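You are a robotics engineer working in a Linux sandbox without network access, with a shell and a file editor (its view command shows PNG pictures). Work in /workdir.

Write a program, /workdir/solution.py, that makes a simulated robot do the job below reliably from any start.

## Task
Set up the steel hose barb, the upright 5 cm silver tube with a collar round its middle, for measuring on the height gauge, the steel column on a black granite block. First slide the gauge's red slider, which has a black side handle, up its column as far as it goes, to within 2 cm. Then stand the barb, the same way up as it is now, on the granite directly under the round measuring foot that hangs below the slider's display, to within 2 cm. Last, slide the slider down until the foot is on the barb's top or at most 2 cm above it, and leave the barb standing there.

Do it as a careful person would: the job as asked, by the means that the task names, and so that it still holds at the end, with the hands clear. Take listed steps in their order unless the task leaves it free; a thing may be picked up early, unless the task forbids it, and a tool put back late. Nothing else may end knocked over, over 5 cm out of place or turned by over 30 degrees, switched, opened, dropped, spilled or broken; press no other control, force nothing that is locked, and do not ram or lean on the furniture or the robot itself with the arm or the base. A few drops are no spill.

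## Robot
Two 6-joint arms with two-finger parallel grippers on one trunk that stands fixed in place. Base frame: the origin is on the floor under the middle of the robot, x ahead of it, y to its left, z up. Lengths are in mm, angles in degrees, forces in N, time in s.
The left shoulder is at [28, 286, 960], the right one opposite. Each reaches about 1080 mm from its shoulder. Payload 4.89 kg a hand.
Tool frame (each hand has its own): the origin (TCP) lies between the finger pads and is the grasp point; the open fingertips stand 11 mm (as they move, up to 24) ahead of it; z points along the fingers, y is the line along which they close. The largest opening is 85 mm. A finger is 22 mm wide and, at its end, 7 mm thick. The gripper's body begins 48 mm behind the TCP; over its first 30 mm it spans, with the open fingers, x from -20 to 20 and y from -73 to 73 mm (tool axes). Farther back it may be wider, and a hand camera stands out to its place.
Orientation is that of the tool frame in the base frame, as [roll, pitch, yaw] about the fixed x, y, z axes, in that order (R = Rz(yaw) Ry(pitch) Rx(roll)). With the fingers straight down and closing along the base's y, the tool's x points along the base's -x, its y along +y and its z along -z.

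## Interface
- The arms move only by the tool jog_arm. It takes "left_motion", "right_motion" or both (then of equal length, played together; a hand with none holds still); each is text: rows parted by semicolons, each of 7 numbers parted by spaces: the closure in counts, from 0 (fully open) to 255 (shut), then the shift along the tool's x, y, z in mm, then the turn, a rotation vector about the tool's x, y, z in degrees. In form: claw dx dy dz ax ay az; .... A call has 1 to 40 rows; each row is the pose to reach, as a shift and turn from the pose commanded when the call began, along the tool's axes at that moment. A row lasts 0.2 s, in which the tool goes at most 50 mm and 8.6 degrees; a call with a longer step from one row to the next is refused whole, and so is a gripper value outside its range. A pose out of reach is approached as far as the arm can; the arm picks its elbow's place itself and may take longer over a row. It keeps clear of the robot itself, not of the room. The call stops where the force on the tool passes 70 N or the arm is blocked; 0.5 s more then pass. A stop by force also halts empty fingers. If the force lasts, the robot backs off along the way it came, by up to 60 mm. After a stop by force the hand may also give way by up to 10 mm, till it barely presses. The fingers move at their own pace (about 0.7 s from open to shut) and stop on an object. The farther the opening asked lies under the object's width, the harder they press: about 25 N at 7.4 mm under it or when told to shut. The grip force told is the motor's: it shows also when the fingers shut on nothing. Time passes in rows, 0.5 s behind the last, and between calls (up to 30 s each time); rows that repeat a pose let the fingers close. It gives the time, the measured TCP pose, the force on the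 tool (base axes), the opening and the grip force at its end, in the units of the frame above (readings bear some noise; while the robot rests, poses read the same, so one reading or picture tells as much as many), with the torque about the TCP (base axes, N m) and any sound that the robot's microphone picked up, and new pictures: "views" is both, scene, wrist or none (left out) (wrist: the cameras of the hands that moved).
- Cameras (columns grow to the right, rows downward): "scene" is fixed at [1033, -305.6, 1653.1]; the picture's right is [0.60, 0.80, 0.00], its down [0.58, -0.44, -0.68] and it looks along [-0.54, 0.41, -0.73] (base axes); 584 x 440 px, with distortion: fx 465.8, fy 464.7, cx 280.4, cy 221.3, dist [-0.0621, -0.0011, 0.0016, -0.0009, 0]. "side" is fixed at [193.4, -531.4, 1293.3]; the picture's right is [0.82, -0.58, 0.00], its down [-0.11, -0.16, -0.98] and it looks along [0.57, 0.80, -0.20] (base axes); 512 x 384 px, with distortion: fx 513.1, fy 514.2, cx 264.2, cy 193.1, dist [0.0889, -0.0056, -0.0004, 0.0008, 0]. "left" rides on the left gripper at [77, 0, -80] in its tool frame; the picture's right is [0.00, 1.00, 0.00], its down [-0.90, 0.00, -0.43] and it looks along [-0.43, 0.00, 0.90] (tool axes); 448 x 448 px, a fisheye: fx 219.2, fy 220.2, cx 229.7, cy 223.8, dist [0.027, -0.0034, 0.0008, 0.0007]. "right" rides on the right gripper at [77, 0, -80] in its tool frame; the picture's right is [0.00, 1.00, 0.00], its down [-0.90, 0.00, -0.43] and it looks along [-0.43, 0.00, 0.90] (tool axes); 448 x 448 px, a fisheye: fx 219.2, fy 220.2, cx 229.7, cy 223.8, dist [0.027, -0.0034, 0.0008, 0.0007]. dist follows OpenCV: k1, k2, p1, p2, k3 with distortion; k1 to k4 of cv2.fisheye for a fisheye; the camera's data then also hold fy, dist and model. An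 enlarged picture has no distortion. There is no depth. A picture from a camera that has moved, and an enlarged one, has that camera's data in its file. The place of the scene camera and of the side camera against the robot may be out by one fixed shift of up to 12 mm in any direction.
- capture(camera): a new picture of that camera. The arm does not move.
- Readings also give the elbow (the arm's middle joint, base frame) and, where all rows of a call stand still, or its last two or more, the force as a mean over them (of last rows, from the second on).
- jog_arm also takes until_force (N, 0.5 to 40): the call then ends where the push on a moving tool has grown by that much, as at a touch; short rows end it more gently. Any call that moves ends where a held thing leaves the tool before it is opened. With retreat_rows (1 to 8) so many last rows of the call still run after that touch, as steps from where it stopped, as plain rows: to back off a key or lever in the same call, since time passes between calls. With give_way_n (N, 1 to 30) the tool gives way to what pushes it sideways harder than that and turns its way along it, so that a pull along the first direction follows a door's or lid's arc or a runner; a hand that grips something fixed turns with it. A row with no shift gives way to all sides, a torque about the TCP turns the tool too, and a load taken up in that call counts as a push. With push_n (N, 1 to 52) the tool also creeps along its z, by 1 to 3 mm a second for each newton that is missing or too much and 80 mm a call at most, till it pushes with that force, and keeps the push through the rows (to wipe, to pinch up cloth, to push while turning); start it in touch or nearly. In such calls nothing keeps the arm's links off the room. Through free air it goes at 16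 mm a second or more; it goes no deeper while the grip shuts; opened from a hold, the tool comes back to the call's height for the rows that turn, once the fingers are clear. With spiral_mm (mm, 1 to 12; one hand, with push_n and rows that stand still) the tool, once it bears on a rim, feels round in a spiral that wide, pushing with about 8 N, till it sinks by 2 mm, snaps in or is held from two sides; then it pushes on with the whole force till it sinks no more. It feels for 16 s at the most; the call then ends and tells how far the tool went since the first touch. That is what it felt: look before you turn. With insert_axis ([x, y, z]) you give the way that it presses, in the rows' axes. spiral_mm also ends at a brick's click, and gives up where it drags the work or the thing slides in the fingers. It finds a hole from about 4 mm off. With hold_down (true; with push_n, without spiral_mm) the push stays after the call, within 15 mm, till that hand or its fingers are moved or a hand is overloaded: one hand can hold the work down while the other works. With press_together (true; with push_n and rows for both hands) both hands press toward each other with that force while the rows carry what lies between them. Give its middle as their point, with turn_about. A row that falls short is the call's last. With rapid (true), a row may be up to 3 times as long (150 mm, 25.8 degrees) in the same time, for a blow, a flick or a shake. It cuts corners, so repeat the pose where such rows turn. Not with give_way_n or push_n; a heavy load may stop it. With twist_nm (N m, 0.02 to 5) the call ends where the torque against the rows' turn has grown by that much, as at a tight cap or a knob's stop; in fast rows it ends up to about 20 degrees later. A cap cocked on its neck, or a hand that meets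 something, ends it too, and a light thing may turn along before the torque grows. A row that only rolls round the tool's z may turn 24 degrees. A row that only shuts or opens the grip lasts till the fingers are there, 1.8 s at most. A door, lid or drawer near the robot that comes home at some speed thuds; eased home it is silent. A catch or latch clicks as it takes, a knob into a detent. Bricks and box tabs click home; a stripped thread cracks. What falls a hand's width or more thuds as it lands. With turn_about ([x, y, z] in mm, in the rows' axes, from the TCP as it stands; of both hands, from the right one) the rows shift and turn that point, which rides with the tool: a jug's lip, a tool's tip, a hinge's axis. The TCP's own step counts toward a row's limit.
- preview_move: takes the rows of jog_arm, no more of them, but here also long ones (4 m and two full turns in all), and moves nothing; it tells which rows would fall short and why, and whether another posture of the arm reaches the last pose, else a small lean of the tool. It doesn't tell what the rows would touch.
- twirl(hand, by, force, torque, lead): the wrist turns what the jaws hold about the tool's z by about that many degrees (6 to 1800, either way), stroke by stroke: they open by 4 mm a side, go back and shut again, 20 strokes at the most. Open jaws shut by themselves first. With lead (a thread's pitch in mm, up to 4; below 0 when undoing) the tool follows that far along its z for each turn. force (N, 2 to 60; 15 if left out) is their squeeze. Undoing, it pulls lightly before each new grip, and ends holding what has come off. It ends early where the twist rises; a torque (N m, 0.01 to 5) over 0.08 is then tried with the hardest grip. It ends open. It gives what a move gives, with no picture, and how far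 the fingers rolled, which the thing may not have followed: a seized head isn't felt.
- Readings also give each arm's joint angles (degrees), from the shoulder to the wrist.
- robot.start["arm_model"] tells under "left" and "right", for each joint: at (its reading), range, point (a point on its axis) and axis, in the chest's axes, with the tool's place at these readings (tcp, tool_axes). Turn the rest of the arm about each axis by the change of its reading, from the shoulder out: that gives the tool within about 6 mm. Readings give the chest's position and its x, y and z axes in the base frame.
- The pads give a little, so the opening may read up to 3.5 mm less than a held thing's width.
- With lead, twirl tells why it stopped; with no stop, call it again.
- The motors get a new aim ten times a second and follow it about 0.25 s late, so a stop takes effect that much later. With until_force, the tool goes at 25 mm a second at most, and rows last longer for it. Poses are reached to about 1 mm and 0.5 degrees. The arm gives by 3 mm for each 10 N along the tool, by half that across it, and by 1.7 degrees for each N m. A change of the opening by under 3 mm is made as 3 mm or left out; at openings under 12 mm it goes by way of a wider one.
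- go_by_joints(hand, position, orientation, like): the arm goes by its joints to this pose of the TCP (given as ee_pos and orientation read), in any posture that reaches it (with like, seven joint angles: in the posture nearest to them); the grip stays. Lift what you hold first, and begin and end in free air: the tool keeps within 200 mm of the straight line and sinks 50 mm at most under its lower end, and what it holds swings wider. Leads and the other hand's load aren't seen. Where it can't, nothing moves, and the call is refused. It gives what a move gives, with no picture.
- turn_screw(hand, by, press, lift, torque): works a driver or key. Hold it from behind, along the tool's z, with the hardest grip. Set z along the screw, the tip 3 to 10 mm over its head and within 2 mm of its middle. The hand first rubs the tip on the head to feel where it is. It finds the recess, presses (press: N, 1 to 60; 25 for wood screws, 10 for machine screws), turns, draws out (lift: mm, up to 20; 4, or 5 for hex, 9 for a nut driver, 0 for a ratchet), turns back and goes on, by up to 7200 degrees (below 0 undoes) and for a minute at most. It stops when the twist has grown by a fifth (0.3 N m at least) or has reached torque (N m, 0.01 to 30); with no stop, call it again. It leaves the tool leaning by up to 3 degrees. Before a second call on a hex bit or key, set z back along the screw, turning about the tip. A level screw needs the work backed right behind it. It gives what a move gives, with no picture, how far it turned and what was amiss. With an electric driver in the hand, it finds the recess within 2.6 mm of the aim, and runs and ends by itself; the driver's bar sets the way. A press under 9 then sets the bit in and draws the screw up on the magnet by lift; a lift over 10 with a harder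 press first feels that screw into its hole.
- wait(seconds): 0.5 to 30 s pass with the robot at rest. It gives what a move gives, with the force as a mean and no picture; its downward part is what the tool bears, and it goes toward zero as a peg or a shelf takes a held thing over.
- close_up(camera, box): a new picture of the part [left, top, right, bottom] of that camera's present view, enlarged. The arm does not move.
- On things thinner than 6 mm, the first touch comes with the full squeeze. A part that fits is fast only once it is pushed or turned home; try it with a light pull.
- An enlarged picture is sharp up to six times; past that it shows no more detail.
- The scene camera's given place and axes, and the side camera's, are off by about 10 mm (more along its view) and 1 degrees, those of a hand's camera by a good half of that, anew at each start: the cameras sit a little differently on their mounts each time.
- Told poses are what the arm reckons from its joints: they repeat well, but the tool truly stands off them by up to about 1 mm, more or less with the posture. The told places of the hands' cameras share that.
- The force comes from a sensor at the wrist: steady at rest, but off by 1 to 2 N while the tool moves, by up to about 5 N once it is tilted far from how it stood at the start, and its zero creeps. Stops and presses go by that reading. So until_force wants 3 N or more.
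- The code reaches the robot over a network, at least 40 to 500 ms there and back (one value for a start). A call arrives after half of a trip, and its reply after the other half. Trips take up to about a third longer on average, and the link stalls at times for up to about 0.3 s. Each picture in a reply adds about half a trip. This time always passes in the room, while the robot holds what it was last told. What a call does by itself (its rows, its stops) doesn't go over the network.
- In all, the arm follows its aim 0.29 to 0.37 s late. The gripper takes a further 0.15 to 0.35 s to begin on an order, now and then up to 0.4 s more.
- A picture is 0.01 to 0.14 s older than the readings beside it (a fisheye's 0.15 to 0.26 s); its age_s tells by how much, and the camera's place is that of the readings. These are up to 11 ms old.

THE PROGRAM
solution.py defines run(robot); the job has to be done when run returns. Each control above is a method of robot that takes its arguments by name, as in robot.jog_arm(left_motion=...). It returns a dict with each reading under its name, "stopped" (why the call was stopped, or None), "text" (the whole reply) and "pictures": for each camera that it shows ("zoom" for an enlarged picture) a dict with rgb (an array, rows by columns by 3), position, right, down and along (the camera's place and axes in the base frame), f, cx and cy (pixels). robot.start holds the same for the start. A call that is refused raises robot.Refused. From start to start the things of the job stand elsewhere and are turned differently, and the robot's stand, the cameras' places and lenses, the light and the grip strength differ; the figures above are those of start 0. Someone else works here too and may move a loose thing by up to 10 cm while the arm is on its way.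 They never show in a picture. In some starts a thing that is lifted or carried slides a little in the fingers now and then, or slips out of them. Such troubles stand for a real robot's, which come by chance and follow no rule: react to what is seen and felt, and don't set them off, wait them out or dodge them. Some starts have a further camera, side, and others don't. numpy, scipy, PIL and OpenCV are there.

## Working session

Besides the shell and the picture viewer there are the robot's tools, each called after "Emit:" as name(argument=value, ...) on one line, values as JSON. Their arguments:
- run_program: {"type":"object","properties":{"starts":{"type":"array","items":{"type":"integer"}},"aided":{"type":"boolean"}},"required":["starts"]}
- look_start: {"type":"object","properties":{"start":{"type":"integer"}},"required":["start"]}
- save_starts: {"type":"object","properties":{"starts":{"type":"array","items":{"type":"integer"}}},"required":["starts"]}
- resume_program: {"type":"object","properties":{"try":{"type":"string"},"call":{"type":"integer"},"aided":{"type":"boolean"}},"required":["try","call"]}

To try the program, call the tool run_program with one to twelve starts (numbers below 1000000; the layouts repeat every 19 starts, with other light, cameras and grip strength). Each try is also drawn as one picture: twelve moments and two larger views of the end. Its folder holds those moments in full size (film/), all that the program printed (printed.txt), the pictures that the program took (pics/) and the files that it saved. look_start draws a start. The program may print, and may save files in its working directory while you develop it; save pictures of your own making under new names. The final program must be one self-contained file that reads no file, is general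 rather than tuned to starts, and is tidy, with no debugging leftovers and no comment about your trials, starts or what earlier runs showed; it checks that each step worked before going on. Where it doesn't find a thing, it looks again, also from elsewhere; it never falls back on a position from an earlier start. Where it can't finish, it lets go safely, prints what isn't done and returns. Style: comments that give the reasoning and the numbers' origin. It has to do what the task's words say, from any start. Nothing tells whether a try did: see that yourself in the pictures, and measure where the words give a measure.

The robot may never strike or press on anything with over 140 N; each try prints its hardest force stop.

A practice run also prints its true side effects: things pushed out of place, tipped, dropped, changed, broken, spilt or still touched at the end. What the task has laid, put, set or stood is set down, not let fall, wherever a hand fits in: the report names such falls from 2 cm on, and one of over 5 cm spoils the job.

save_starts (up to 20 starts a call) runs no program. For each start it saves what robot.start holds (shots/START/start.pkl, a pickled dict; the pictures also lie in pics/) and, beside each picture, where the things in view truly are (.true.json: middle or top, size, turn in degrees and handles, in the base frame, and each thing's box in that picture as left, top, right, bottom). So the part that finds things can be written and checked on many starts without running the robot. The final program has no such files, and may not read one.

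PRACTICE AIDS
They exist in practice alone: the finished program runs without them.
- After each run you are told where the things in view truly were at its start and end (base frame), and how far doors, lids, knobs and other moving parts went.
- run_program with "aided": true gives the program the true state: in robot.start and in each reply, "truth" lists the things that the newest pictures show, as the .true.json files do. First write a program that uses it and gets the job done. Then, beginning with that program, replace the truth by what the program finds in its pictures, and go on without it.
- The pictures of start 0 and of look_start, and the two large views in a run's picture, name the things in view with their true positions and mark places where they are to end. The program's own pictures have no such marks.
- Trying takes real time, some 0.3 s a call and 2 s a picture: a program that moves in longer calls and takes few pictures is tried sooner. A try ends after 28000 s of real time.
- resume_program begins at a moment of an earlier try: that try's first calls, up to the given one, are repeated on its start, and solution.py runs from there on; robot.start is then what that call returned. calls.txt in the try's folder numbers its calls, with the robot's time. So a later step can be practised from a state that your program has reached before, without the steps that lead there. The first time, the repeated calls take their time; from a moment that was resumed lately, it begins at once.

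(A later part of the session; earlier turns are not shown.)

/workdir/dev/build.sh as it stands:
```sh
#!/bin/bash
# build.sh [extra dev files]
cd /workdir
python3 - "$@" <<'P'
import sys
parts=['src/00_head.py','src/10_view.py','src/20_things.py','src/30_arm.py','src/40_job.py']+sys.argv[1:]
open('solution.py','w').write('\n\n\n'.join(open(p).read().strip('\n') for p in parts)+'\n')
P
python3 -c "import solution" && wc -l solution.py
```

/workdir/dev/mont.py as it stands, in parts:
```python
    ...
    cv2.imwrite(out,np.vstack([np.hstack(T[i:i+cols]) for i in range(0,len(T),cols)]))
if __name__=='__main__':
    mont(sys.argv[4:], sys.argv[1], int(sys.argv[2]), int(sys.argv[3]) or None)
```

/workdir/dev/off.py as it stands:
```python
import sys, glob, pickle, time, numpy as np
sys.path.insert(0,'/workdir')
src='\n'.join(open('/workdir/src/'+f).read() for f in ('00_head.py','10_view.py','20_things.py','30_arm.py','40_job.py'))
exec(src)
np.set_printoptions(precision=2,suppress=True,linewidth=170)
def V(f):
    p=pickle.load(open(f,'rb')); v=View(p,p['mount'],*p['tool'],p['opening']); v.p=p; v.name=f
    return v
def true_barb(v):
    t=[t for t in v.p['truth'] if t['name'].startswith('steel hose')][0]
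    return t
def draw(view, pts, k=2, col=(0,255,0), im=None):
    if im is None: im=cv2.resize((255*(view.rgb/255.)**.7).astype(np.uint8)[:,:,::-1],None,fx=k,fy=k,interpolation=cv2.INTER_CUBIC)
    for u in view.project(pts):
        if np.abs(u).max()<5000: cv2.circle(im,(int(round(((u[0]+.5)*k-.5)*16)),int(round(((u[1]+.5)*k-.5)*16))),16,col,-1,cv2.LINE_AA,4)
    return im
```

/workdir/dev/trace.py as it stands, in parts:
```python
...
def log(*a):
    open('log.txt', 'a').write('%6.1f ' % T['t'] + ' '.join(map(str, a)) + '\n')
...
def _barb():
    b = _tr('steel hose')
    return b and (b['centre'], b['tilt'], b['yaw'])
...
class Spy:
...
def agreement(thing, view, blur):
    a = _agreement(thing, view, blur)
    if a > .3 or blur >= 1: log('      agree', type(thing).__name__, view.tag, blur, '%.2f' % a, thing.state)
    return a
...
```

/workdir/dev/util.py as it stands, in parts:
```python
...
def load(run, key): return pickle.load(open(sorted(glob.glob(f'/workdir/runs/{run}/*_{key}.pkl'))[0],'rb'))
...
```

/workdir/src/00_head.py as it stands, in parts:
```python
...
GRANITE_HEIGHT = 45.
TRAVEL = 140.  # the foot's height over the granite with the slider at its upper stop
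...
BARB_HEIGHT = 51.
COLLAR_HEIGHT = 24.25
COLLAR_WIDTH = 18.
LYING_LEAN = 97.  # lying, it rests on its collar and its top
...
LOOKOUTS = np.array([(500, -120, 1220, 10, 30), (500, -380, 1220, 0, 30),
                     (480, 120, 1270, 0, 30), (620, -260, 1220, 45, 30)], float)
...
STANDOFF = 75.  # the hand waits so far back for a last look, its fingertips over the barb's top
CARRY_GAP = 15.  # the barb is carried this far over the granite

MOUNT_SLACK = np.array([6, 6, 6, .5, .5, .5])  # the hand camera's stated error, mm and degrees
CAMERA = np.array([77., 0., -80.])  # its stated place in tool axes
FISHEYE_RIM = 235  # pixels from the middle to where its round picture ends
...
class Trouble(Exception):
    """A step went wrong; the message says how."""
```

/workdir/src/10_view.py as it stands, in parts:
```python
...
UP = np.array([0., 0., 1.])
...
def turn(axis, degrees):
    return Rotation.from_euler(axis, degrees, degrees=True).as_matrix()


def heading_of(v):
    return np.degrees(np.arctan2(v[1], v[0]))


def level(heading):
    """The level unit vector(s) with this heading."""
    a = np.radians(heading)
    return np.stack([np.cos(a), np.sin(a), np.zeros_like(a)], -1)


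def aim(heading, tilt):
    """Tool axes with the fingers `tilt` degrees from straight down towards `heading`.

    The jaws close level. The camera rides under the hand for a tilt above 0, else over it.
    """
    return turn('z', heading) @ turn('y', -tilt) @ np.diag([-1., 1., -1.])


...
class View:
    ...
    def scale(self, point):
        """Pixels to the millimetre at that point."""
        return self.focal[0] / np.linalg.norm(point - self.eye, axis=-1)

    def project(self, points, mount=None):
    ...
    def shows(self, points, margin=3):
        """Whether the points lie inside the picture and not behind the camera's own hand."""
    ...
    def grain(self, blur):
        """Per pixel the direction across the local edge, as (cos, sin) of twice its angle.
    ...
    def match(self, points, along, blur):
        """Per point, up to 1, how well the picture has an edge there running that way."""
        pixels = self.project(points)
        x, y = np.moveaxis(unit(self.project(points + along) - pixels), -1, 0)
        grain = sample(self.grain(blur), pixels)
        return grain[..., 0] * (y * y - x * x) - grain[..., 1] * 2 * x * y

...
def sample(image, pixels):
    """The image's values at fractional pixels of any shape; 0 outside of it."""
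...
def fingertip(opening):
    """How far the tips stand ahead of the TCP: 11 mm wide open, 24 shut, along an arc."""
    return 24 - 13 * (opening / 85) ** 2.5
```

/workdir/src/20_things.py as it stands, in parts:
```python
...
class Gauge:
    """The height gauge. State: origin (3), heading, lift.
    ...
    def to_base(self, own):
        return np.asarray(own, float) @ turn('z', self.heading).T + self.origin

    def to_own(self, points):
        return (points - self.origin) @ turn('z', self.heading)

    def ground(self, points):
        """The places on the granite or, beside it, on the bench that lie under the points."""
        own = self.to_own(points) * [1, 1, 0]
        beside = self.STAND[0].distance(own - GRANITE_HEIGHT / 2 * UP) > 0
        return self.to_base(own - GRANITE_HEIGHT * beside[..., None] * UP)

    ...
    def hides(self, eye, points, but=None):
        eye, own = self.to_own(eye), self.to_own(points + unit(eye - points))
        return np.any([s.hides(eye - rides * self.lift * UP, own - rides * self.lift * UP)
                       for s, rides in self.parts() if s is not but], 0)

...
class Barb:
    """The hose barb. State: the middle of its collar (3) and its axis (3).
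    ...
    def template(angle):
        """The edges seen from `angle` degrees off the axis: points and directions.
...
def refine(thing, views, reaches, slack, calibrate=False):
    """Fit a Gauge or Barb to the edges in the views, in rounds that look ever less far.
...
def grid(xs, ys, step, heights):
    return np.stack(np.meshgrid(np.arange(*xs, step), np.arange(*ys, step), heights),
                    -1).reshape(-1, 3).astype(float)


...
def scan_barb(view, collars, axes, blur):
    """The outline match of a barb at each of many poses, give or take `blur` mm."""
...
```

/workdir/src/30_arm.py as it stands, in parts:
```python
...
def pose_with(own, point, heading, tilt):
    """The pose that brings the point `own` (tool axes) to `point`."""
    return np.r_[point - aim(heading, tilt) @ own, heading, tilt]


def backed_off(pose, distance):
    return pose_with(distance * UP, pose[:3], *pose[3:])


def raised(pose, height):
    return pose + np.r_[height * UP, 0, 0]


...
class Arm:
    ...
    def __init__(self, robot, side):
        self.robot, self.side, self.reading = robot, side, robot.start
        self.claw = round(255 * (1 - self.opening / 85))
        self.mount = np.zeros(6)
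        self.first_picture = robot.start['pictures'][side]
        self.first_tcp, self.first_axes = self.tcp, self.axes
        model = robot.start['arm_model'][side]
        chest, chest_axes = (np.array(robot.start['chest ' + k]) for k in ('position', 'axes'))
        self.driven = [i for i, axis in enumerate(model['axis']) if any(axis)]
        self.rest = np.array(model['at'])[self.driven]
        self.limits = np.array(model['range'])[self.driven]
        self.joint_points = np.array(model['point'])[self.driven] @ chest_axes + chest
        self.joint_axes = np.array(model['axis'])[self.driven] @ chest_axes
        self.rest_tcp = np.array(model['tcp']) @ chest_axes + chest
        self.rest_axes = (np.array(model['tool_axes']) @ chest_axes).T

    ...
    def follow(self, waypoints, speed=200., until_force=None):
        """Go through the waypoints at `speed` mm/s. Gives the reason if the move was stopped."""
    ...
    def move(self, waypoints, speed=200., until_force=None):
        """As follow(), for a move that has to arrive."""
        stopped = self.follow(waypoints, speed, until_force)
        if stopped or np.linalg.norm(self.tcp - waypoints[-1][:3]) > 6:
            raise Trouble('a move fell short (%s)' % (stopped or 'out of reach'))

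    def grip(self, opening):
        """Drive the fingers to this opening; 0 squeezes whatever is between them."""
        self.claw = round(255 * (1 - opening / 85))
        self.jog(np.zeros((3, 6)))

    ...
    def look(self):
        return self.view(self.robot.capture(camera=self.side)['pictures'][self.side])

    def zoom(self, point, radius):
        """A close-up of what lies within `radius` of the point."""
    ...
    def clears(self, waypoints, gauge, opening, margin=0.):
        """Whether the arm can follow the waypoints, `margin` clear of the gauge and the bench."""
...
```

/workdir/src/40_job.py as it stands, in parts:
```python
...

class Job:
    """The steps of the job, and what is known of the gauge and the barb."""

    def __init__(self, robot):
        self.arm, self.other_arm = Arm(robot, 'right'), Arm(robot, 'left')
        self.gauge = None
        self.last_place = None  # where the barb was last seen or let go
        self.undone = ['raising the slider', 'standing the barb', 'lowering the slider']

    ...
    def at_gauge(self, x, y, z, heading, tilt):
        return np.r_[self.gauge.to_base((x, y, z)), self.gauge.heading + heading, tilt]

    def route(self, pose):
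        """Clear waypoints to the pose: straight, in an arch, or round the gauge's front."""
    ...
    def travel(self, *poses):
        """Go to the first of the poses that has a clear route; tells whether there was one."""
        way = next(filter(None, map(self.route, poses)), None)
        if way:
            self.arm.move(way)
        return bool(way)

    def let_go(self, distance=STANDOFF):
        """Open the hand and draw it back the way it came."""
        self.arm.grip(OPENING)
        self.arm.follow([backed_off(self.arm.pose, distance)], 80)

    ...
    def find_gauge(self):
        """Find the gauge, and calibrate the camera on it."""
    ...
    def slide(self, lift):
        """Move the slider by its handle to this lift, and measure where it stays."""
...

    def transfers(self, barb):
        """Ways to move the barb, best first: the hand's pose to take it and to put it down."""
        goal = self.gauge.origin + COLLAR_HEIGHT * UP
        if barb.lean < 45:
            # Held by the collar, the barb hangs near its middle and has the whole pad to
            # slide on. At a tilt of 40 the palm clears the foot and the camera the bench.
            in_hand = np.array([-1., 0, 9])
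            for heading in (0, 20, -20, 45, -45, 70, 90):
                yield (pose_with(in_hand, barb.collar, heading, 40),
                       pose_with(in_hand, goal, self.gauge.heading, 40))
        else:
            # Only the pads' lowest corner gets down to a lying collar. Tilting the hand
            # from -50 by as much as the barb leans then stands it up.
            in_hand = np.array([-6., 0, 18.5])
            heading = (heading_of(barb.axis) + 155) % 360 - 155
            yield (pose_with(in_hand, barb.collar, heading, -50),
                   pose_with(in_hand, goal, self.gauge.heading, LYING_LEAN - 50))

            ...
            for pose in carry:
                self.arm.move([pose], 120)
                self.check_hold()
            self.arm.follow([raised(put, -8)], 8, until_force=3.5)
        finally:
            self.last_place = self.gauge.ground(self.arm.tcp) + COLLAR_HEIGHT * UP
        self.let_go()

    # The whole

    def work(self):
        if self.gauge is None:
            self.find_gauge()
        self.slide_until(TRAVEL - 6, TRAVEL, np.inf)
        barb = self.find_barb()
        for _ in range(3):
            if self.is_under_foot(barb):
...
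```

```bash
cd /workdir && python3 - <<'E'
p='src/30_arm.py'; s=open(p).read()
s=s.replace("self.claw = round(255 * (1 - self.opening / 85))\n        self.mount","self.claw = 0\n        self.mount")
open(p,'w').write(s)
p='src/40_job.py'; s=open(p).read()
a=s.index('    def transfers(self'); b=s.index('    # The whole')
s=s[:a]+'''    def bare_spot(self):
        """The plainest of some places on the bench beside the gauge, to turn the barb on."""
        spots = self.gauge.ground(self.gauge.to_base(grid((20, 101), (-330, -209), 40, [0])))
        self.travel(self.at_gauge(20, -270, 200, 0, 20))
        view = self.arm.zoom(spots.mean(0), 165)
        around = spots[:, None] + grid((-70, 71), (-70, 71), 2, [0])
        return spots[np.linalg.norm(sample(view.grain(1), view.project(around)), axis=2).mean(1).argmin()]

    def transfers(self, barb):
        """Ways to move the barb, best first: poses to take it and to put it down, and its width."""
        goal, facing = self.gauge.origin + COLLAR_HEIGHT * UP, self.gauge.heading
        if barb.lean < 45:
            # Held by the collar, the barb hangs near its middle and has the whole pad to
            # slide on. At a tilt of 40 the palm clears the foot and the camera the bench.
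            for in_hand, heading in itertools.product(
                    ((-1, 0, 9), (-6, 0, 18)), (0, 20, -20, 45, -45, 70, 90, -90)):
                yield (pose_with(in_hand, barb.collar, heading, 40),
                       pose_with(in_hand, goal, facing, 40), COLLAR_WIDTH)
            return
        # Tilting the hand from -50 by as much as the barb leans stands it up.
        towards_top, in_hand = heading_of(barb.axis), low_on_pad(-50, COLLAR_WIDTH)
        for heading in (towards_top, towards_top + 360):
            yield (pose_with(in_hand, barb.collar, heading, -50),
                   pose_with(in_hand, goal, facing, LYING_LEAN - 50), COLLAR_WIDTH)
        # Without room for that, lay it out in the open first, its top away from the gauge.
        spot = self.bare_spot() + COLLAR_WIDTH / 2 * UP
        for width, swings in ((COLLAR_WIDTH, (0, 180, -180)), (BARB_HEIGHT, (90, -90))):
            for tilt, swing in itertools.product((0, 20, -20, 40, -40), swings):
                in_hand = low_on_pad(tilt, width)
                put_heading = facing + {0: -90, 180: 90, -180: 90, 90: 0, -90: -135}[swing]
                yield (pose_with(in_hand, barb.collar, towards_top + swing, tilt),
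                       pose_with(in_hand, spot, put_heading, tilt), width)

    def carries(self, take, put):
        """Ways from one pose to the other, with the barb high enough to pass over the granite."""
        height = put[2] - self.gauge.ground(put[:3])[2] + self.gauge.origin[2] + CARRY_GAP
        lifted, over = np.r_[take[:2], height, take[3:]], np.r_[put[:2], height, put[3:]]
        x, y, _ = self.gauge.to_own(take[:3])
        # The bench may end just in front of the gauge: climb inland, so that the barb stays
        # on the bench if it falls, and come in from the side.
        inland = lifted + np.r_[max(LANE - x, 0) * level(self.gauge.heading), 0, 0]
        beside = [np.r_[self.gauge.to_base(own)[:2], over[2:]]
                  for own in ((LANE, -170, 0), (0, -80, 0))]
        if abs(y) > 120:
            if height - put[2] < GRANITE_HEIGHT:
                yield [raised(take, 6), inland, np.r_[inland[:3], put[3:]], *beside, over]
                yield [raised(take, 6), inland, *beside, over]
            yield [raised(take, 6), inland, over]
        yield [lifted, over]
        for own in ((LANE, -200, 0), (-40, -200, 0)):
            aside = np.r_[self.gauge.to_base(own)[:2], height]
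            yield [lifted, np.r_[aside, take[3:]], np.r_[aside, put[3:]], over]

    def plan(self, barb):
        """The first transfer that is clear: the way there, the grip, and the way with the barb."""
        for take, put, width in self.transfers(barb):
            way = self.route(backed_off(take, STANDOFF))
            for play in (26, 12):
                if way and self.arm.clears([*way, take], self.gauge, width + play):
                    for carry in self.carries(take, put):
                        if self.arm.clears([*way, take, *carry, put], self.gauge, width):
                            return way, take, carry, put, width, width + play
        raise Trouble('there is no way to take the barb where it is')

    def check_hold(self, width):
        if abs(self.arm.opening - width) > 3:
            raise Trouble('the barb is not in the hand as it should be')

    def move_barb(self, barb):
        way, take, carry, put, width, opening = self.plan(barb)
        self.arm.move(way)
        self.arm.grip(opening)
        if agreement(barb, self.arm.zoom(barb.collar, 45), 1.) < .25:
            raise Trouble('the barb is no longer where it was')
        self.arm.move([take], until_force=5)
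        self.arm.grip(0)
        try:
            self.check_hold(width)
            self.arm.move(carry, 150)
            self.check_hold(width)
            self.arm.follow([raised(put, CARRY_GAP / 2)], until_force=3.5)
            self.arm.follow([raised(put, -8)], 8, until_force=3.5)
        finally:
            self.last_place = self.gauge.ground(self.arm.tcp) + COLLAR_HEIGHT * UP
        self.arm.grip(opening)
        self.arm.move([backed_off(self.arm.pose, STANDOFF)], 80)

'''+s[b:]
s=s.replace('''class Job:''','''def low_on_pad(tilt, width):
    """Where between the pads (tool axes) a lying barb's middle goes: 7 mm over their lowest
    corner, which then stays 2 mm off the ground, and 5 mm in from their side."""
    x, slope = 6 * np.sign(tilt), np.radians(abs(tilt))
    return x, 0, fingertip(width) - (7 - (11 - abs(x)) * np.sin(slope)) / np.cos(slope)


class Job:''')
open(p,'w').write(s)
p='src/00_head.py'; s=open(p).read()
s=s.replace("\nMOUNT_SLACK","LANE = 50.  # and this far inland of the foot\n\nMOUNT_SLACK",1)
open(p,'w').write(s)
E
cat > dev/gather_lying.py <<'E'
# ======== practice harness: drop the barb at random places and keep the pictures
import zlib
def seeded(job):
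    """barb from the true centre"""
    c, tilt, _ = _barb(); c = np.array(c, float)
    if c[2] < 850: return None
    if tilt < 20:
        return Barb([*(job.gauge.ground(c) + COLLAR_HEIGHT * UP), 0, 0, 1])
    for heading in (0, 45, 90):
        if job.travel(*[np.r_[c - back * level(heading) + up * UP, heading, t] for back, up, t in ((40,150,30),(110,110,40))]): break
    v = job.arm.zoom(c, 45)
    P = grid((c[0]-4, c[0]+4), (c[1]-4, c[1]+4), 1, [job.gauge.ground(c)[2] + 9]); best = (-1, None)
    for h in range(0, 360, 4):
        ax = turn('yz', (97, h)) @ UP; sc = scan_barb(v, P, np.tile(ax, (len(P), 1)), .5)
        if sc.max() > best[0]: best = (sc.max(), [*P[sc.argmax()], *ax])
    return refine(Barb(best[1]), [v], (2, 1.2), (3, 3, .5, .2, .2, 0))
def run(robot):
    robot = Spy(robot); job = Job(robot); rng = np.random.default_rng(zlib.crc32(robot.start['pictures']['right']['rgb'].tobytes()))
    job.other_arm.move([np.r_[400, 460, 1280, job.other_arm.pose[3:]]])
    job.find_gauge(); job.slide(TRAVEL); job.travel(LOOKOUTS[0]); job.arm.look()
    samples = []
    for k in range(7):
        try:
            barb = seeded(job)
            if barb is None: break
            log('SEED', barb.state, _barb())
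            c = barb.collar; centre = job.gauge.ground(c + np.r_[rng.uniform(-70, 70, 2), 0]) + COLLAR_HEIGHT * UP
            s = dict(barb=barb.state, truth=_barb(), centre=centre, wide=[], close=[], gauge=job.gauge.state.copy())
            for heading in (0, 45, -45, 90):
                poses = [np.r_[centre - back * level(heading) + up * UP, heading, t] for back, up, t in ((40, 150, 30), (110, 110, 40))]
                poses = [p for p in poses if not job.gauge.hides(p[:3] + aim(*p[3:]) @ CAMERA, centre[None])[0]]
                if len(s['wide']) < 2 and job.travel(*poses):
                    s['wide'].append(job.arm.zoom(centre, 130).tag); s['close'].append(job.arm.zoom(c, 45).tag)
            job.travel(LOOKOUTS[0]); s['tile'] = job.arm.zoom(centre, 165).tag
            samples.append(s); pickle.dump(samples, open('samples.pkl', 'wb'))
            way, take, carry, put, width, opening = job.plan(barb)
            job.arm.move(way); job.arm.grip(opening); s['standoff'] = job.arm.zoom(c, 45).tag
            job.arm.move([take], until_force=5); job.arm.grip(0); job.check_hold(width)
            job.arm.move(carry, 150)
            s['held'] = job.arm.zoom(job.arm.tcp + job.arm.axes[:, 2] * 12, 45).tag
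            pickle.dump(samples, open('samples.pkl', 'wb'))
            zones = [((0, 60), (-50, 20)), ((20, 150), (-130, -95)), ((100, 170), (-330, -180)), ((60, 130), (-560, -450)), ((0, 120), (-420, -150))]
            for _ in range(30):
                xs, ys = zones[rng.integers(len(zones))]; p = job.gauge.to_base((rng.uniform(*xs), rng.uniform(*ys), 0))
                pose = np.r_[job.gauge.ground(p) + rng.uniform(38, 50) * UP, rng.uniform(-100, 130), rng.uniform(-35, 5)]
                pose[2] = max(pose[2], job.gauge.origin[2] + 5)
                out = job.at_gauge(0, -200, 70, 0, job.arm.pose[4]); up = np.r_[pose[:2], max(pose[2], out[2]), pose[3:]]
                w = [np.r_[out[:2], job.arm.pose[2:]], np.r_[out[:3], pose[3:]], up, pose]
                if job.arm.clears(w + [backed_off(pose, 75)], job.gauge, 44): break
            else: continue
            job.arm.move(w, 150); log('SABOTAGE', pose); job.arm.grip(width + 26); job.arm.move([backed_off(job.arm.pose, 75)], 80)
        except Trouble as e:
            log('TROUBLE', e); job.let_go()
        job.travel(LOOKOUTS[0]); job.arm.look()
    job.travel(np.array([420., -300, 1250, -80, 75]))
E
dev/build.sh dev/trace.py dev/gather_lying.py
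```

```text
1098 solution.py
```

Emit:
run_program(starts=[3,2,9], aided=true)

```text
start 3: the program ran to its end; ended at 421 s after 190 calls; force stops 0; side effects: sample barb tipped; picture: runs/010_start3/film.png
truly, at the start (base frame, mm): slider of the height gauge middle [679.0, 148.0, 989.0], slid to 13.9 (shut 140.0, open 0.0); steel hose barb middle [683.0, -233.0, 886.0], turned -31.0 degrees; granite under the gauge's foot top [630.0, 150.0, 905.0], turned -90.0 degrees; on key of the height gauge middle [614.0, 150.0, 973.0], slid to -0.0 (shut 0.0, open 2.0)
truly, at the end (base frame, mm): slider of the height gauge middle [679.0, 148.0, 1115.0], slid to 140.0 (shut 140.0, open 0.0); steel hose barb middle [669.0, -259.0, 869.0], turned -136.0 degrees; granite under the gauge's foot top [630.0, 150.0, 905.0], turned -90.0 degrees; on key of the height gauge middle [614.0, 150.0, 1099.0], slid to -0.0 (shut 0.0, open 2.0)
truly, parts that move: slider of the height gauge slides from 140 (shut) to 0 (open) mm: 13.9 at the start, 13.9 to 140 on the way, 140 at the end; on key of the height gauge slides from 0 (shut) to 2 (open) mm: -0 at the start, -0 to -0 on the way, -0 at the end; parts scale tare button slides from 0 (shut) to 2 (open) mm: -0 at the start, -0 to -0 on the way, -0 at the end; arm of the inspection lamp turns from 0 (shut) to 70 (open) degrees: 0 at the start, 0 to 0 on the way, 0 at the end

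start 2: the program ran to its end; ended at 407 s after 190 calls; force stops 0; side effects: sample barb tipped; picture: runs/010_start2/film.png
truly, at the start (base frame, mm): slider of the height gauge middle [679.0, 148.0, 989.0], slid to 13.9 (shut 140.0, open 0.0); steel hose barb middle [699.0, -373.0, 886.0], turned 58.0 degrees; granite under the gauge's foot top [630.0, 150.0, 905.0], turned -90.0 degrees; on key of the height gauge middle [614.0, 150.0, 973.0], slid to -0.0 (shut 0.0, open 2.0); height gauge middle [660.0, 150.0, 1007.0], turned -90.0 degrees
truly, at the end (base frame, mm): slider of the height gauge middle [679.0, 148.0, 1115.0], slid to 140.0 (shut 140.0, open 0.0); steel hose barb middle [748.0, -15.0, 869.0], turned -16.0 degrees; granite under the gauge's foot top [630.0, 150.0, 905.0], turned -90.0 degrees; on key of the height gauge middle [614.0, 150.0, 1099.0], slid to -0.0 (shut 0.0, open 2.0)
truly, parts that move: slider of the height gauge slides from 140 (shut) to 0 (open) mm: 13.9 at the start, 13.7 to 140 on the way, 140 at the end; on key of the height gauge slides from 0 (shut) to 2 (open) mm: -0 at the start, -0 to -0 on the way, -0 at the end; parts scale tare button slides from 0 (shut) to 2 (open) mm: -0 at the start, -0 to -0 on the way, -0 at the end; arm of the inspection lamp turns from 0 (shut) to 70 (open) degrees: 0 at the start, 0 to 0 on the way, 0 at the end; zero key of the tester slides from 0 (shut) to 2 (open) mm: -0 at the start, -0 to -0 on the way, -0 at the end

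start 9: the program ran to its end; ended at 403 s after 188 calls; force stops 0; side effects: sample barb tipped; picture: runs/010_start9/film.png
truly, at the start (base frame, mm): slider of the height gauge middle [679.0, 198.0, 989.0], slid to 13.9 (shut 140.0, open 0.0); steel hose barb middle [790.0, 30.0, 886.0], turned -30.0 degrees; granite under the gauge's foot top [630.0, 200.0, 905.0], turned -90.0 degrees
truly, at the end (base frame, mm): slider of the height gauge middle [679.0, 198.0, 1115.0], slid to 140.0 (shut 140.0, open 0.0); steel hose barb middle [669.0, -99.0, 869.0], turned -160.0 degrees; granite under the gauge's foot top [630.0, 200.0, 905.0], turned -90.0 degrees; on key of the height gauge middle [614.0, 200.0, 1099.0], slid to -0.0 (shut 0.0, open 2.0)
truly, parts that move: slider of the height gauge slides from 140 (shut) to 0 (open) mm: 13.9 at the start, 13.8 to 140 on the way, 140 at the end; on key of the height gauge slides from 0 (shut) to 2 (open) mm: -0 at the start, -0 to -0 on the way, -0 at the end; parts scale tare button slides from 0 (shut) to 2 (open) mm: -0 at the start, -0 to -0 on the way, -0 at the end; arm of the inspection lamp turns from 0 (shut) to 70 (open) degrees: 0 at the start, 0 to 0 on the way, 0 at the end
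```

```bash
cd /workdir && cat > dev/sh.sh <<'E'
#!/bin/bash
# sh.sh pattern files
pat=$1; shift
for f in "$@"; do echo "== $f"; grep -E "$pat" $f/log.txt | sed 's/(right hand): //; s/np.float64//g; s/array//g; s/ F \[[^]]*\]//; s/follow [0-9] \[[^]]*\]/follow/; s/  */ /g; s/; the commanded.*one)//' | cut -c1-${W:-150}; done
E
chmod +x dev/sh.sh; dev/sh.sh "SEED|PLAN|TROUBLE|SABOT" runs/010_start*
```

```text
== runs/010_start2
 47.7 SEED [ 699. -373. 884.9 0. 0. 1. ] ([699.0, -373.0, 886.0], 0, 58.0)
 58.4 PLAN 1 [ 692.4 -373. 891.1 0. 40. ] 6 [623. 150.1 936.1 0.1 40. ] cpu 0.5
 84.3 TROUBLE a move fell short (stopped in row 5 the held thing left the tool
 95.5 SEED [ 747.8 -275.2 869.8 -0.7 -0.6 -0.1] ([746.0, -276.0, 869.0], 97, -40.0)
 105.3 PLAN 1 [ 739.8 -282.1 886.5 -139.3 -50. ] 6 [611.7 150.1 938.3 0.1 47. ] cpu 0.9
 141.2 SABOTAGE [ 631.5 -157.8 910.6 74.6 -8.1]
 151.7 SEED [ 632.4 -155.7 869.6 0.3 1. -0.1] ([633.0, -154.0, 869.0], 97, 171.0)
 164.6 PLAN 1 [ 632.4 -155.7 886.3 75.5 0. ] 3 [ 730. -179.8 886.4 -89.9 0. ] cpu 2.3
 191.2 SABOTAGE [726.3 -26.7 910.6 -35.5 -7.4]
 201.8 SEED [721.5 -22.9 869.7 0.8 -0.6 -0.1] ([722.0, -23.0, 869.0], 97, 59.0)
 216.2 PLAN 1 [721.5 -22.9 886.4 -37.1 0. ] 3 [ 650. -179.9 886.4 -89.9 0. ] cpu 3.4
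 242.2 TROUBLE a move fell short (stopped in row 20 the held thing left the tool
 254.2 SEED [ 670.6 -117.7 869.8 0.3 -1.1 -0.1] ([671.0, -119.0, 869.0], 97, -159.0)
 263.1 PLAN 1 [ 673. -128. 886.5 -76.7 -50. ] 6 [611.7 150.1 938.3 0.1 47. ] cpu 0.8
 295.0 SABOTAGE [743.1 -38.2 910.6 -78.3 -26.4]
 306.8 SEED [743.7 -41.3 869.7 0.2 -1.1 -0.1] ([744.0, -43.0, 869.0], 97, -160.0)
 315.6 PLAN 1 [746. -51.6 886.4 -77.7 -50. ] 6 [611.7 150.1 938.3 0.1 47. ] cpu 0.6
 344.9 TROUBLE a move fell short (stopped in row 24 the held thing left the tool
 355.7 SEED [713.7 -76.7 869.7 0.6 -0.9 -0.1] ([714.0, -78.0, 869.0], 97, -147.0)
 364.6 PLAN 1 [719.4 -85.6 886.4 -57.8 -50. ] 6 [611.7 150.1 938.3 0.1 47. ] cpu 0.7
 394.6 SABOTAGE [743.9 -23.9 910.6 72.2 2.1]
== runs/010_start3
 48.1 SEED [ 683. -233. 884.2 0. 0. 1. ] ([683.0, -233.0, 886.0], 0, -31.0)
 58.8 PLAN 1 [ 676.4 -233. 890.4 0. 40. ] 6 [623.6 149. 935.4 -0.3 40. ] cpu 0.4
 85.0 SABOTAGE [758.5 -87.6 909.9 -88.5 -34.9]
 97.2 SEED [759.7 -90.2 869.2 -0. -1. -0.1] ([759.0, -92.0, 869.0], 97, 168.0)
 106.3 PLAN 1 [ 759.6 -100.8 885.9 -90.1 -50. ] 6 [612.3 149.1 937.6 -0.3 47. ] cpu 0.5
 138.1 SABOTAGE [774.8 -41. 909.9 -84.3 1.5]
 149.9 SEED [770.7 -49.2 869.2 0.2 -1.1 -0.1] ([771.0, -50.0, 869.0], 97, 79.0)
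 158.9 PLAN 1 [772.3 -59.6 885.9 -81.2 -50. ] 6 [612.3 149.1 937.6 -0.3 47. ] cpu 0.5
 190.5 SABOTAGE [739.9 18.7 909.9 -94.9 -6.2]
 203.5 SEED [747.9 16.1 869.1 -0.1 -1. -0.1] ([748.0, 15.0, 869.0], 97, 172.0)
 214.9 PLAN 1 [747.2 5.6 885.8 -94. -50. ] 4 [612.3 149.1 937.6 -0.3 47. ] cpu 1.9
 248.9 SABOTAGE [694.4 -82.7 909.9 122.5 -9.2]
 261.2 SEED [694.2 -82.1 869.2 -0.6 0.8 -0.1] ([693.0, -81.0, 869.0], 97, 33.0)
 274.8 PLAN 1 [694.2 -82.1 886. 124.8 0. ] 3 [ 648.6 -181.1 885.7 -90.3 0. ] cpu 2.8
 307.8 SABOTAGE [ 712.1 -311. 909.9 20.8 -16. ]
 318.8 SEED [ 700.6 -314.1 868.9 1. 0.4 -0.1] ([702.0, -313.0, 869.0], 97, -67.0)
 333.6 PLAN 1 [ 700.6 -314.1 885.6 23.4 0. ] 3 [ 648.6 -181.1 885.7 -90.3 0. ] cpu 3.5
 355.4 SABOTAGE [743.2 -98.5 909.9 -96.9 2.1]
 367.5 SEED [744.8 -89.8 869.1 -0.1 -1. -0.1] ([744.0, -91.0, 869.0], 97, 173.0)
 376.8 PLAN 1 [ 743.6 -100.3 885.7 -96.4 -50. ] 6 [612.3 149.1 937.6 -0.3 47. ] cpu 0.8
 408.3 SABOTAGE [ 662. -252.9 909.9 -48.2 1.7]
== runs/010_start9
 47.3 SEED [790. 30. 883.4 0. 0. 1. ] ([790.0, 30.0, 886.0], 0, -30.0)
 57.8 PLAN 1 [783.4 30. 889.6 0. 40. ] 6 [623.5 201.1 934.6 -0. 40. ] cpu 0.5
 79.9 SABOTAGE [631.7 -12.1 909.1 -60.3 -3.5]
 91.0 SEED [638.1 -24. 868.2 0.5 -1. -0.1] ([638.0, -26.0, 869.0], 97, -164.0)
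 99.0 PLAN 1 [643.2 -33.3 884.9 -61.3 -50. ] 6 [612.2 201.1 936.8 -0. 47. ] cpu 0.5
 130.0 SABOTAGE [ 777.9 -103.2 909.1 -93.8 -26.8]
 142.0 SEED [ 776.5 -106.5 868.3 -0. -1.1 -0.1] ([776.0, -109.0, 869.0], 97, 168.0)
 150.6 PLAN 1 [ 776.1 -117. 885. -91.9 -50. ] 6 [612.2 201.1 936.8 -0. 47. ] cpu 0.6
 182.1 SABOTAGE [ 683.8 -101.9 909.1 44.5 -16. ]
 192.5 SEED [689.1 -97.6 868.2 0.8 0.8 -0.1] ([689.0, -98.0, 869.0], 97, -63.0)
 206.3 PLAN 1 [689.1 -97.6 885. 42.9 0. ] 3 [649.9 -8.9 884.9 -90. 0. ] cpu 3.2
 228.7 SABOTAGE [741.5 -7.2 909.1 -47. -1.4]
 239.4 SEED [735.8 -3.4 868.1 0.8 -0.8 -0.1] ([737.0, -5.0, 869.0], 97, -148.0)
 247.8 PLAN 1 [743.2 -11. 884.8 -45.9 -50. ] 6 [612.2 201.1 936.8 -0. 47. ] cpu 0.5
 278.0 SABOTAGE [ 732. -300.8 909.1 -50.8 -16. ]
 289.1 SEED [ 727.6 -291.5 868.1 0.7 -0.9 -0.1] ([728.0, -293.0, 869.0], 97, -147.0)
 298.1 PLAN 1 [ 734.5 -299.5 884.8 -49.1 -50. ] 6 [612.2 201.1 936.8 -0. 47. ] cpu 0.9
 328.9 SABOTAGE [708.6 79.9 909.1 -42.4 -15.9]
 340.0 SEED [711. 66.8 868.2 0.8 -0.6 -0.1] ([712.0, 65.0, 869.0], 97, 94.0)
 355.3 PLAN 1 [711.5 66.5 887.3 146. 20. ] 3 [ 649.9 -129.5 887.2 90. 20. ] cpu 9.9
 389.3 SABOTAGE [ 664.8 -112.5 909.1 -98.8 -5.8]
```

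```bash
cd /workdir && cat > dev/samples.py <<'E'
exec(open('/workdir/dev/off.py').read())
def samples(pat):
    for f in sorted(glob.glob('/workdir/runs/%s/samples.pkl'%pat)):
        d=f[:-11]
        for k,s in enumerate(pickle.load(open(f,'rb'))):
            s=dict(s); s['name']=d.split('/')[-2]+':%d'%k
            for key in ('wide','close'): s[key]=[V(d+'%03d_v.pkl'%t) for t in s[key]]
            for key in ('tile','standoff','held'): s[key]=V(d+'%03d_v.pkl'%s[key]) if key in s else None
            s['barb']=Barb(s['barb']); s['gauge']=Gauge(s['gauge'])
            yield s
E
cat > /tmp/a.py <<'E'
exec(open('/workdir/dev/samples.py').read())
T=[]
for s in samples('010_start[29]'):
    for v in (s['close'][1], s['held']):
        if v is not None: T.append(cv2.resize(v.rgb[:,:,::-1],(220,220),interpolation=cv2.INTER_AREA))
while len(T)%7: T.append(T[0]*0)
cv2.imwrite('/tmp/m.png',np.vstack([np.hstack(T[i:i+7]) for i in range(0,len(T),7)]))
E
python3 /tmp/a.py
```

```text
(no output)
```

View /tmp/m.png

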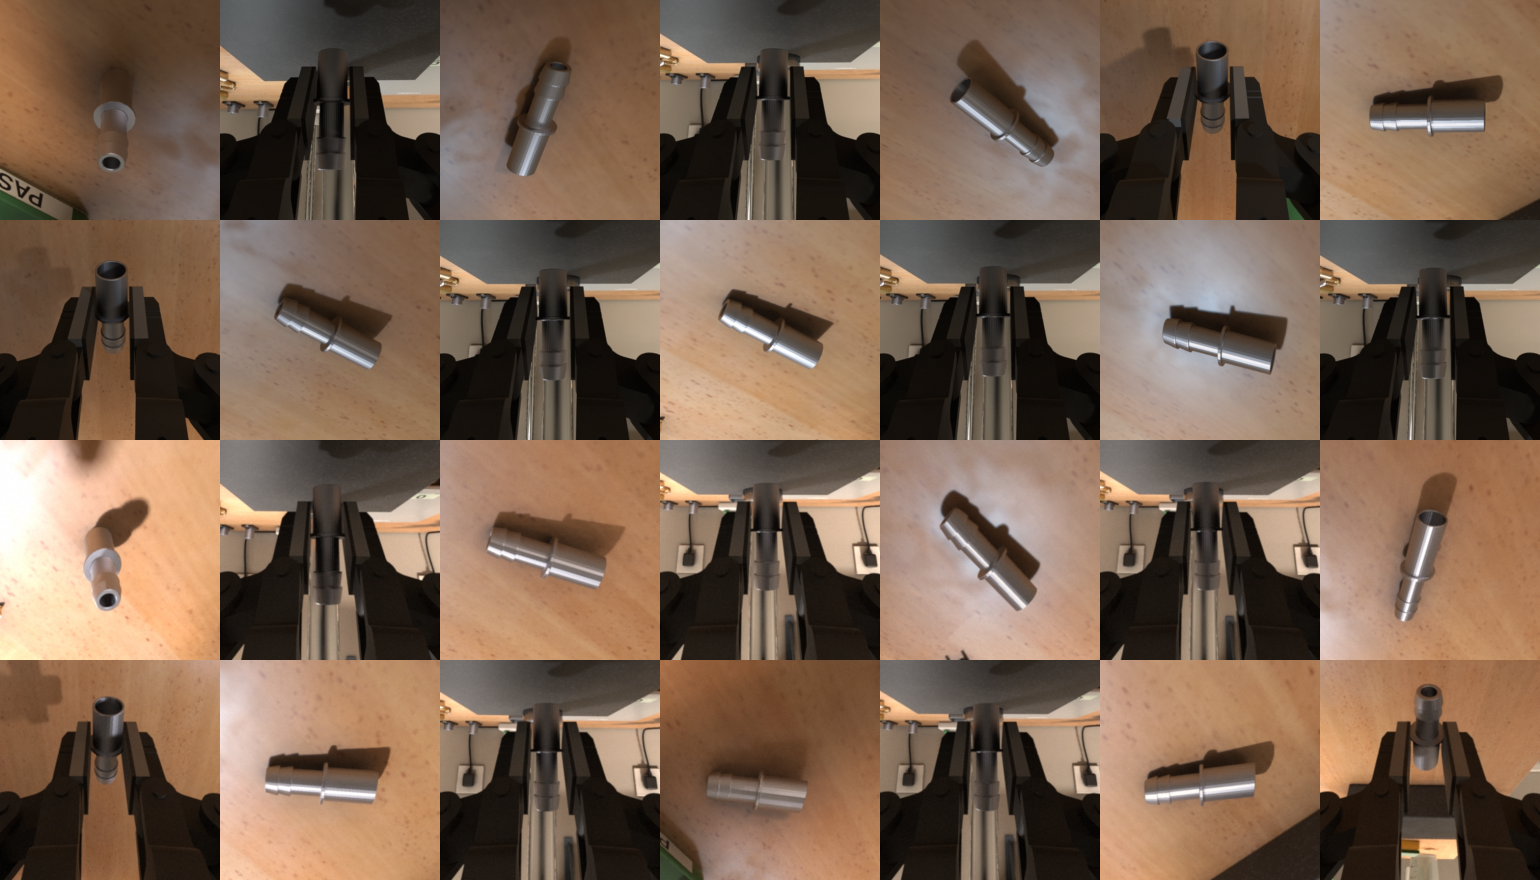

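```bash
cd /workdir && cat > dev/t_lying.py <<'E'
exec(open('/workdir/dev/samples.py').read())
@functools.cache
def guards(angle):
    pts=[(s*r,0,h) for s in (1,-1) for r,hs in ((7.2,(-5,-9,-13,-17)),(6,(56,60,64,68))) for h in hs]
    pts=np.array(pts,float)-COLLAR_HEIGHT*UP
    return pts,np.tile(UP,(len(pts),1))
def parts(view,collars,axes,blur):
    """scores: sides, rims, guards"""
    frames,angles=Barb.frames(collars,axes,view.eye); bl=blur*np.median(view.scale(collars)); out=np.zeros((len(collars),4))
    for a in np.unique(angles):
        own,along=Barb.template(a); rows=np.flatnonzero(angles==a); side=np.abs(along[:,2])>.5
        m=view.match(collars[rows,None]+own@frames[rows],along@frames[rows],bl)
        g,ga=guards(a); mg=view.match(collars[rows,None]+g@frames[rows],ga@frames[rows],bl)
        out[rows]=np.c_[m.mean(1),m[:,side].mean(1) if side.any() else m.mean(1),m[:,~side].mean(1),mg.clip(0).mean(1)]
    return out
VAR={'base':lambda p:p[:,0],'guard':lambda p:p[:,0]-.4*p[:,3],'half':lambda p:(p[:,1]+p[:,2])/2,'min':lambda p:np.minimum(p[:,1],p[:,2])*.5+p[:,0]*.5,'halfg':lambda p:(p[:,1]+p[:,2])/2-.3*p[:,3]}
def scan(views,g,centre,radius,lying,blur):
    step=radius/110*(1.3 if lying else 1)
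    c=g.ground(grid(*(centre[:2,None]+[-1.4*radius,1.4*radius]),step,[0]))+(9 if lying else COLLAR_HEIGHT)*UP
    c=c[np.all([v.shows(c,10) for v in views],0)]
    C=[];A=[]
    for ax in ([turn('yz',(97,h))@UP for h in range(0,360,10)] if lying else [UP]):
        a=np.tile(ax,(len(c),1)); sc=np.mean([scan_barb(v,c,a,blur) for v in views],0); k=sc>.15
        C.append(c[k]);A.append(a[k])
    C=np.vstack(C);A=np.vstack(A)
    if not len(C): return C,A,np.zeros((0,4))
    return C,A,np.mean([parts(v,C,A,blur) for v in views],0)
def report(name,views,g,centre,radius,b,blur):
    R=[scan(views,g,centre,radius,l,blur) for l in (False,True)]; C,A,P=(np.vstack(x) for x in zip(*R))
    d=np.linalg.norm(C-b.collar,axis=1); true=(d<4)&(A@b.axis>.96); far=d>35; near=~true&~far&((d>6)|(A@b.axis<.85))
    print('%-16s %s'%(name,'L' if b.lean>45 else 'U'),*['%s %.2f/%.2f/%.2f'%(k,*[f(P)[m].max(initial=0) for m in (true,near,far)]) for k,f in VAR.items()],sep=' | ',flush=True)
if __name__=='__main__':
    b=Barb([629.5,-374.8,870.6,-1,0,-.12])
    for pair in ((15,16),(17,18)):
        vs=[V('/workdir/runs/009_start2/%03d_v.pkl'%n) for n in pair]; report('tray',vs,Gauge(vs[0].p['gauge']),vs[0].p['args'][0],110,b,.7)
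    for s in samples('010_start[29]'):
        report(s['name'],s['wide'],s['gauge'],s['centre'],130,s['barb'],.7)
    for s in samples('010_start[29]'):
        report('T'+s['name'],[s['tile']],s['gauge'],s['centre'],165,s['barb'],.8)
E
time python3 dev/t_lying.py
```

```text
tray             L | base 0.65/0.46/0.56 | guard 0.64/0.45/0.31 | half 0.64/0.43/0.49 | min 0.52/0.32/0.33 | halfg 0.63/0.42/0.34
tray             L | base 0.49/0.39/0.52 | guard 0.48/0.35/0.27 | half 0.53/0.41/0.44 | min 0.41/0.31/0.30 | halfg 0.52/0.38/0.33
010_start2:0     U | base 0.58/0.24/0.58 | guard 0.55/0.22/0.33 | half 0.55/0.24/0.51 | min 0.51/0.22/0.36 | halfg 0.53/0.23/0.34
010_start2:1     L | base 0.57/0.36/0.52 | guard 0.54/0.32/0.36 | half 0.58/0.37/0.47 | min 0.53/0.29/0.33 | halfg 0.55/0.35/0.32
010_start2:2     L | base 0.55/0.51/0.32 | guard 0.52/0.50/0.22 | half 0.48/0.44/0.35 | min 0.40/0.33/0.26 | halfg 0.46/0.43/0.26
010_start2:3     L | base 0.52/0.49/0.40 | guard 0.51/0.47/0.36 | half 0.48/0.43/0.43 | min 0.40/0.33/0.35 | halfg 0.47/0.42/0.40
010_start2:4     L | base 0.48/0.54/0.23 | guard 0.47/0.53/0.19 | half 0.45/0.50/0.25 | min 0.38/0.39/0.14 | halfg 0.44/0.49/0.18
010_start2:5     L | base 0.54/0.59/0.38 | guard 0.53/0.57/0.34 | half 0.50/0.53/0.41 | min 0.42/0.38/0.31 | halfg 0.49/0.51/0.36
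010_start2:6     L | base 0.57/0.49/0.45 | guard 0.56/0.49/0.40 | half 0.54/0.47/0.45 | min 0.46/0.42/0.36 | halfg 0.53/0.46/0.39
010_start9:0     U | base 0.56/0.27/0.42 | guard 0.45/0.24/0.31 | half 0.57/0.37/0.45 | min 0.55/0.26/0.29 | halfg 0.49/0.30/0.31
010_start9:1     L | base 0.46/0.50/0.24 | guard 0.45/0.48/0.19 | half 0.42/0.48/0.33 | min 0.33/0.35/0.17 | halfg 0.41/0.47/0.28
010_start9:2     L | base 0.51/0.48/0.35 | guard 0.51/0.47/0.33 | half 0.48/0.43/0.37 | min 0.38/0.32/0.29 | halfg 0.47/0.42/0.36
010_start9:3     L | base 0.42/0.36/0.37 | guard 0.40/0.33/0.32 | half 0.42/0.35/0.43 | min 0.38/0.30/0.29 | halfg 0.40/0.32/0.38
010_start9:4     L | base 0.54/0.47/0.42 | guard 0.53/0.46/0.40 | half 0.54/0.46/0.41 | min 0.42/0.32/0.37 | halfg 0.53/0.46/0.38
010_start9:5     L | base 0.56/0.44/0.50 | guard 0.56/0.42/0.34 | half 0.56/0.39/0.52 | min 0.47/0.30/0.35 | halfg 0.56/0.38/0.45
010_start9:6     L | base 0.51/0.43/0.40 | guard 0.50/0.42/0.37 | half 0.47/0.37/0.44 | min 0.35/0.25/0.35 | halfg 0.46/0.36/0.35
T010_start2:0    U | base 0.58/0.33/0.55 | guard 0.57/0.31/0.44 | half 0.57/0.35/0.57 | min 0.55/0.31/0.42 | halfg 0.56/0.34/0.49
T010_start2:1    L | base 0.52/0.46/0.56 | guard 0.49/0.43/0.47 | half 0.50/0.48/0.62 | min 0.37/0.29/0.48 | halfg 0.48/0.45/0.59
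T010_start2:2    L | base 0.51/0.52/0.40 | guard 0.51/0.51/0.34 | half 0.48/0.44/0.42 | min 0.42/0.33/0.34 | halfg 0.47/0.43/0.37
T010_start2:3    L | base 0.51/0.53/0.46 | guard 0.51/0.51/0.42 | half 0.52/0.53/0.45 | min 0.43/0.50/0.40 | halfg 0.52/0.52/0.42
T010_start2:4    L | base 0.46/0.62/0.56 | guard 0.43/0.59/0.50 | half 0.40/0.56/0.54 | min 0.37/0.48/0.49 | halfg 0.39/0.54/0.50
T010_start2:5    L | base 0.61/0.69/0.48 | guard 0.60/0.68/0.45 | half 0.52/0.62/0.47 | min 0.46/0.53/0.44 | halfg 0.52/0.62/0.45
T010_start2:6    L | base 0.60/0.60/0.51 | guard 0.59/0.58/0.48 | half 0.55/0.55/0.50 | min 0.46/0.43/0.45 | halfg 0.54/0.55/0.47
T010_start9:0    U | base 0.62/0.39/0.50 | guard 0.61/0.35/0.45 | half 0.65/0.42/0.59 | min 0.57/0.35/0.42 | halfg 0.64/0.38/0.56
T010_start9:1    L | base 0.51/0.56/0.48 | guard 0.49/0.54/0.43 | half 0.43/0.49/0.47 | min 0.33/0.39/0.44 | halfg 0.42/0.47/0.44
T010_start9:2    L | base 0.54/0.57/0.48 | guard 0.51/0.55/0.43 | half 0.46/0.46/0.59 | min 0.35/0.37/0.42 | halfg 0.44/0.44/0.54
T010_start9:3    L | base 0.55/0.51/0.49 | guard 0.54/0.39/0.45 | half 0.57/0.52/0.48 | min 0.44/0.40/0.46 | halfg 0.56/0.43/0.46
T010_start9:4    L | base 0.59/0.56/0.50 | guard 0.58/0.55/0.46 | half 0.51/0.52/0.51 | min 0.41/0.41/0.44 | halfg 0.51/0.50/0.46
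T010_start9:5    L | base 0.53/0.34/0.57 | guard 0.51/0.32/0.45 | half 0.54/0.36/0.60 | min 0.51/0.31/0.44 | halfg 0.52/0.34/0.52
T010_start9:6    L | base 0.61/0.51/0.48 | guard 0.58/0.48/0.44 | half 0.54/0.46/0.63 | min 0.41/0.37/0.46 | halfg 0.52/0.42/0.46
real	2m17.846s
user	2m28.832s
sys	0m0.966s
```

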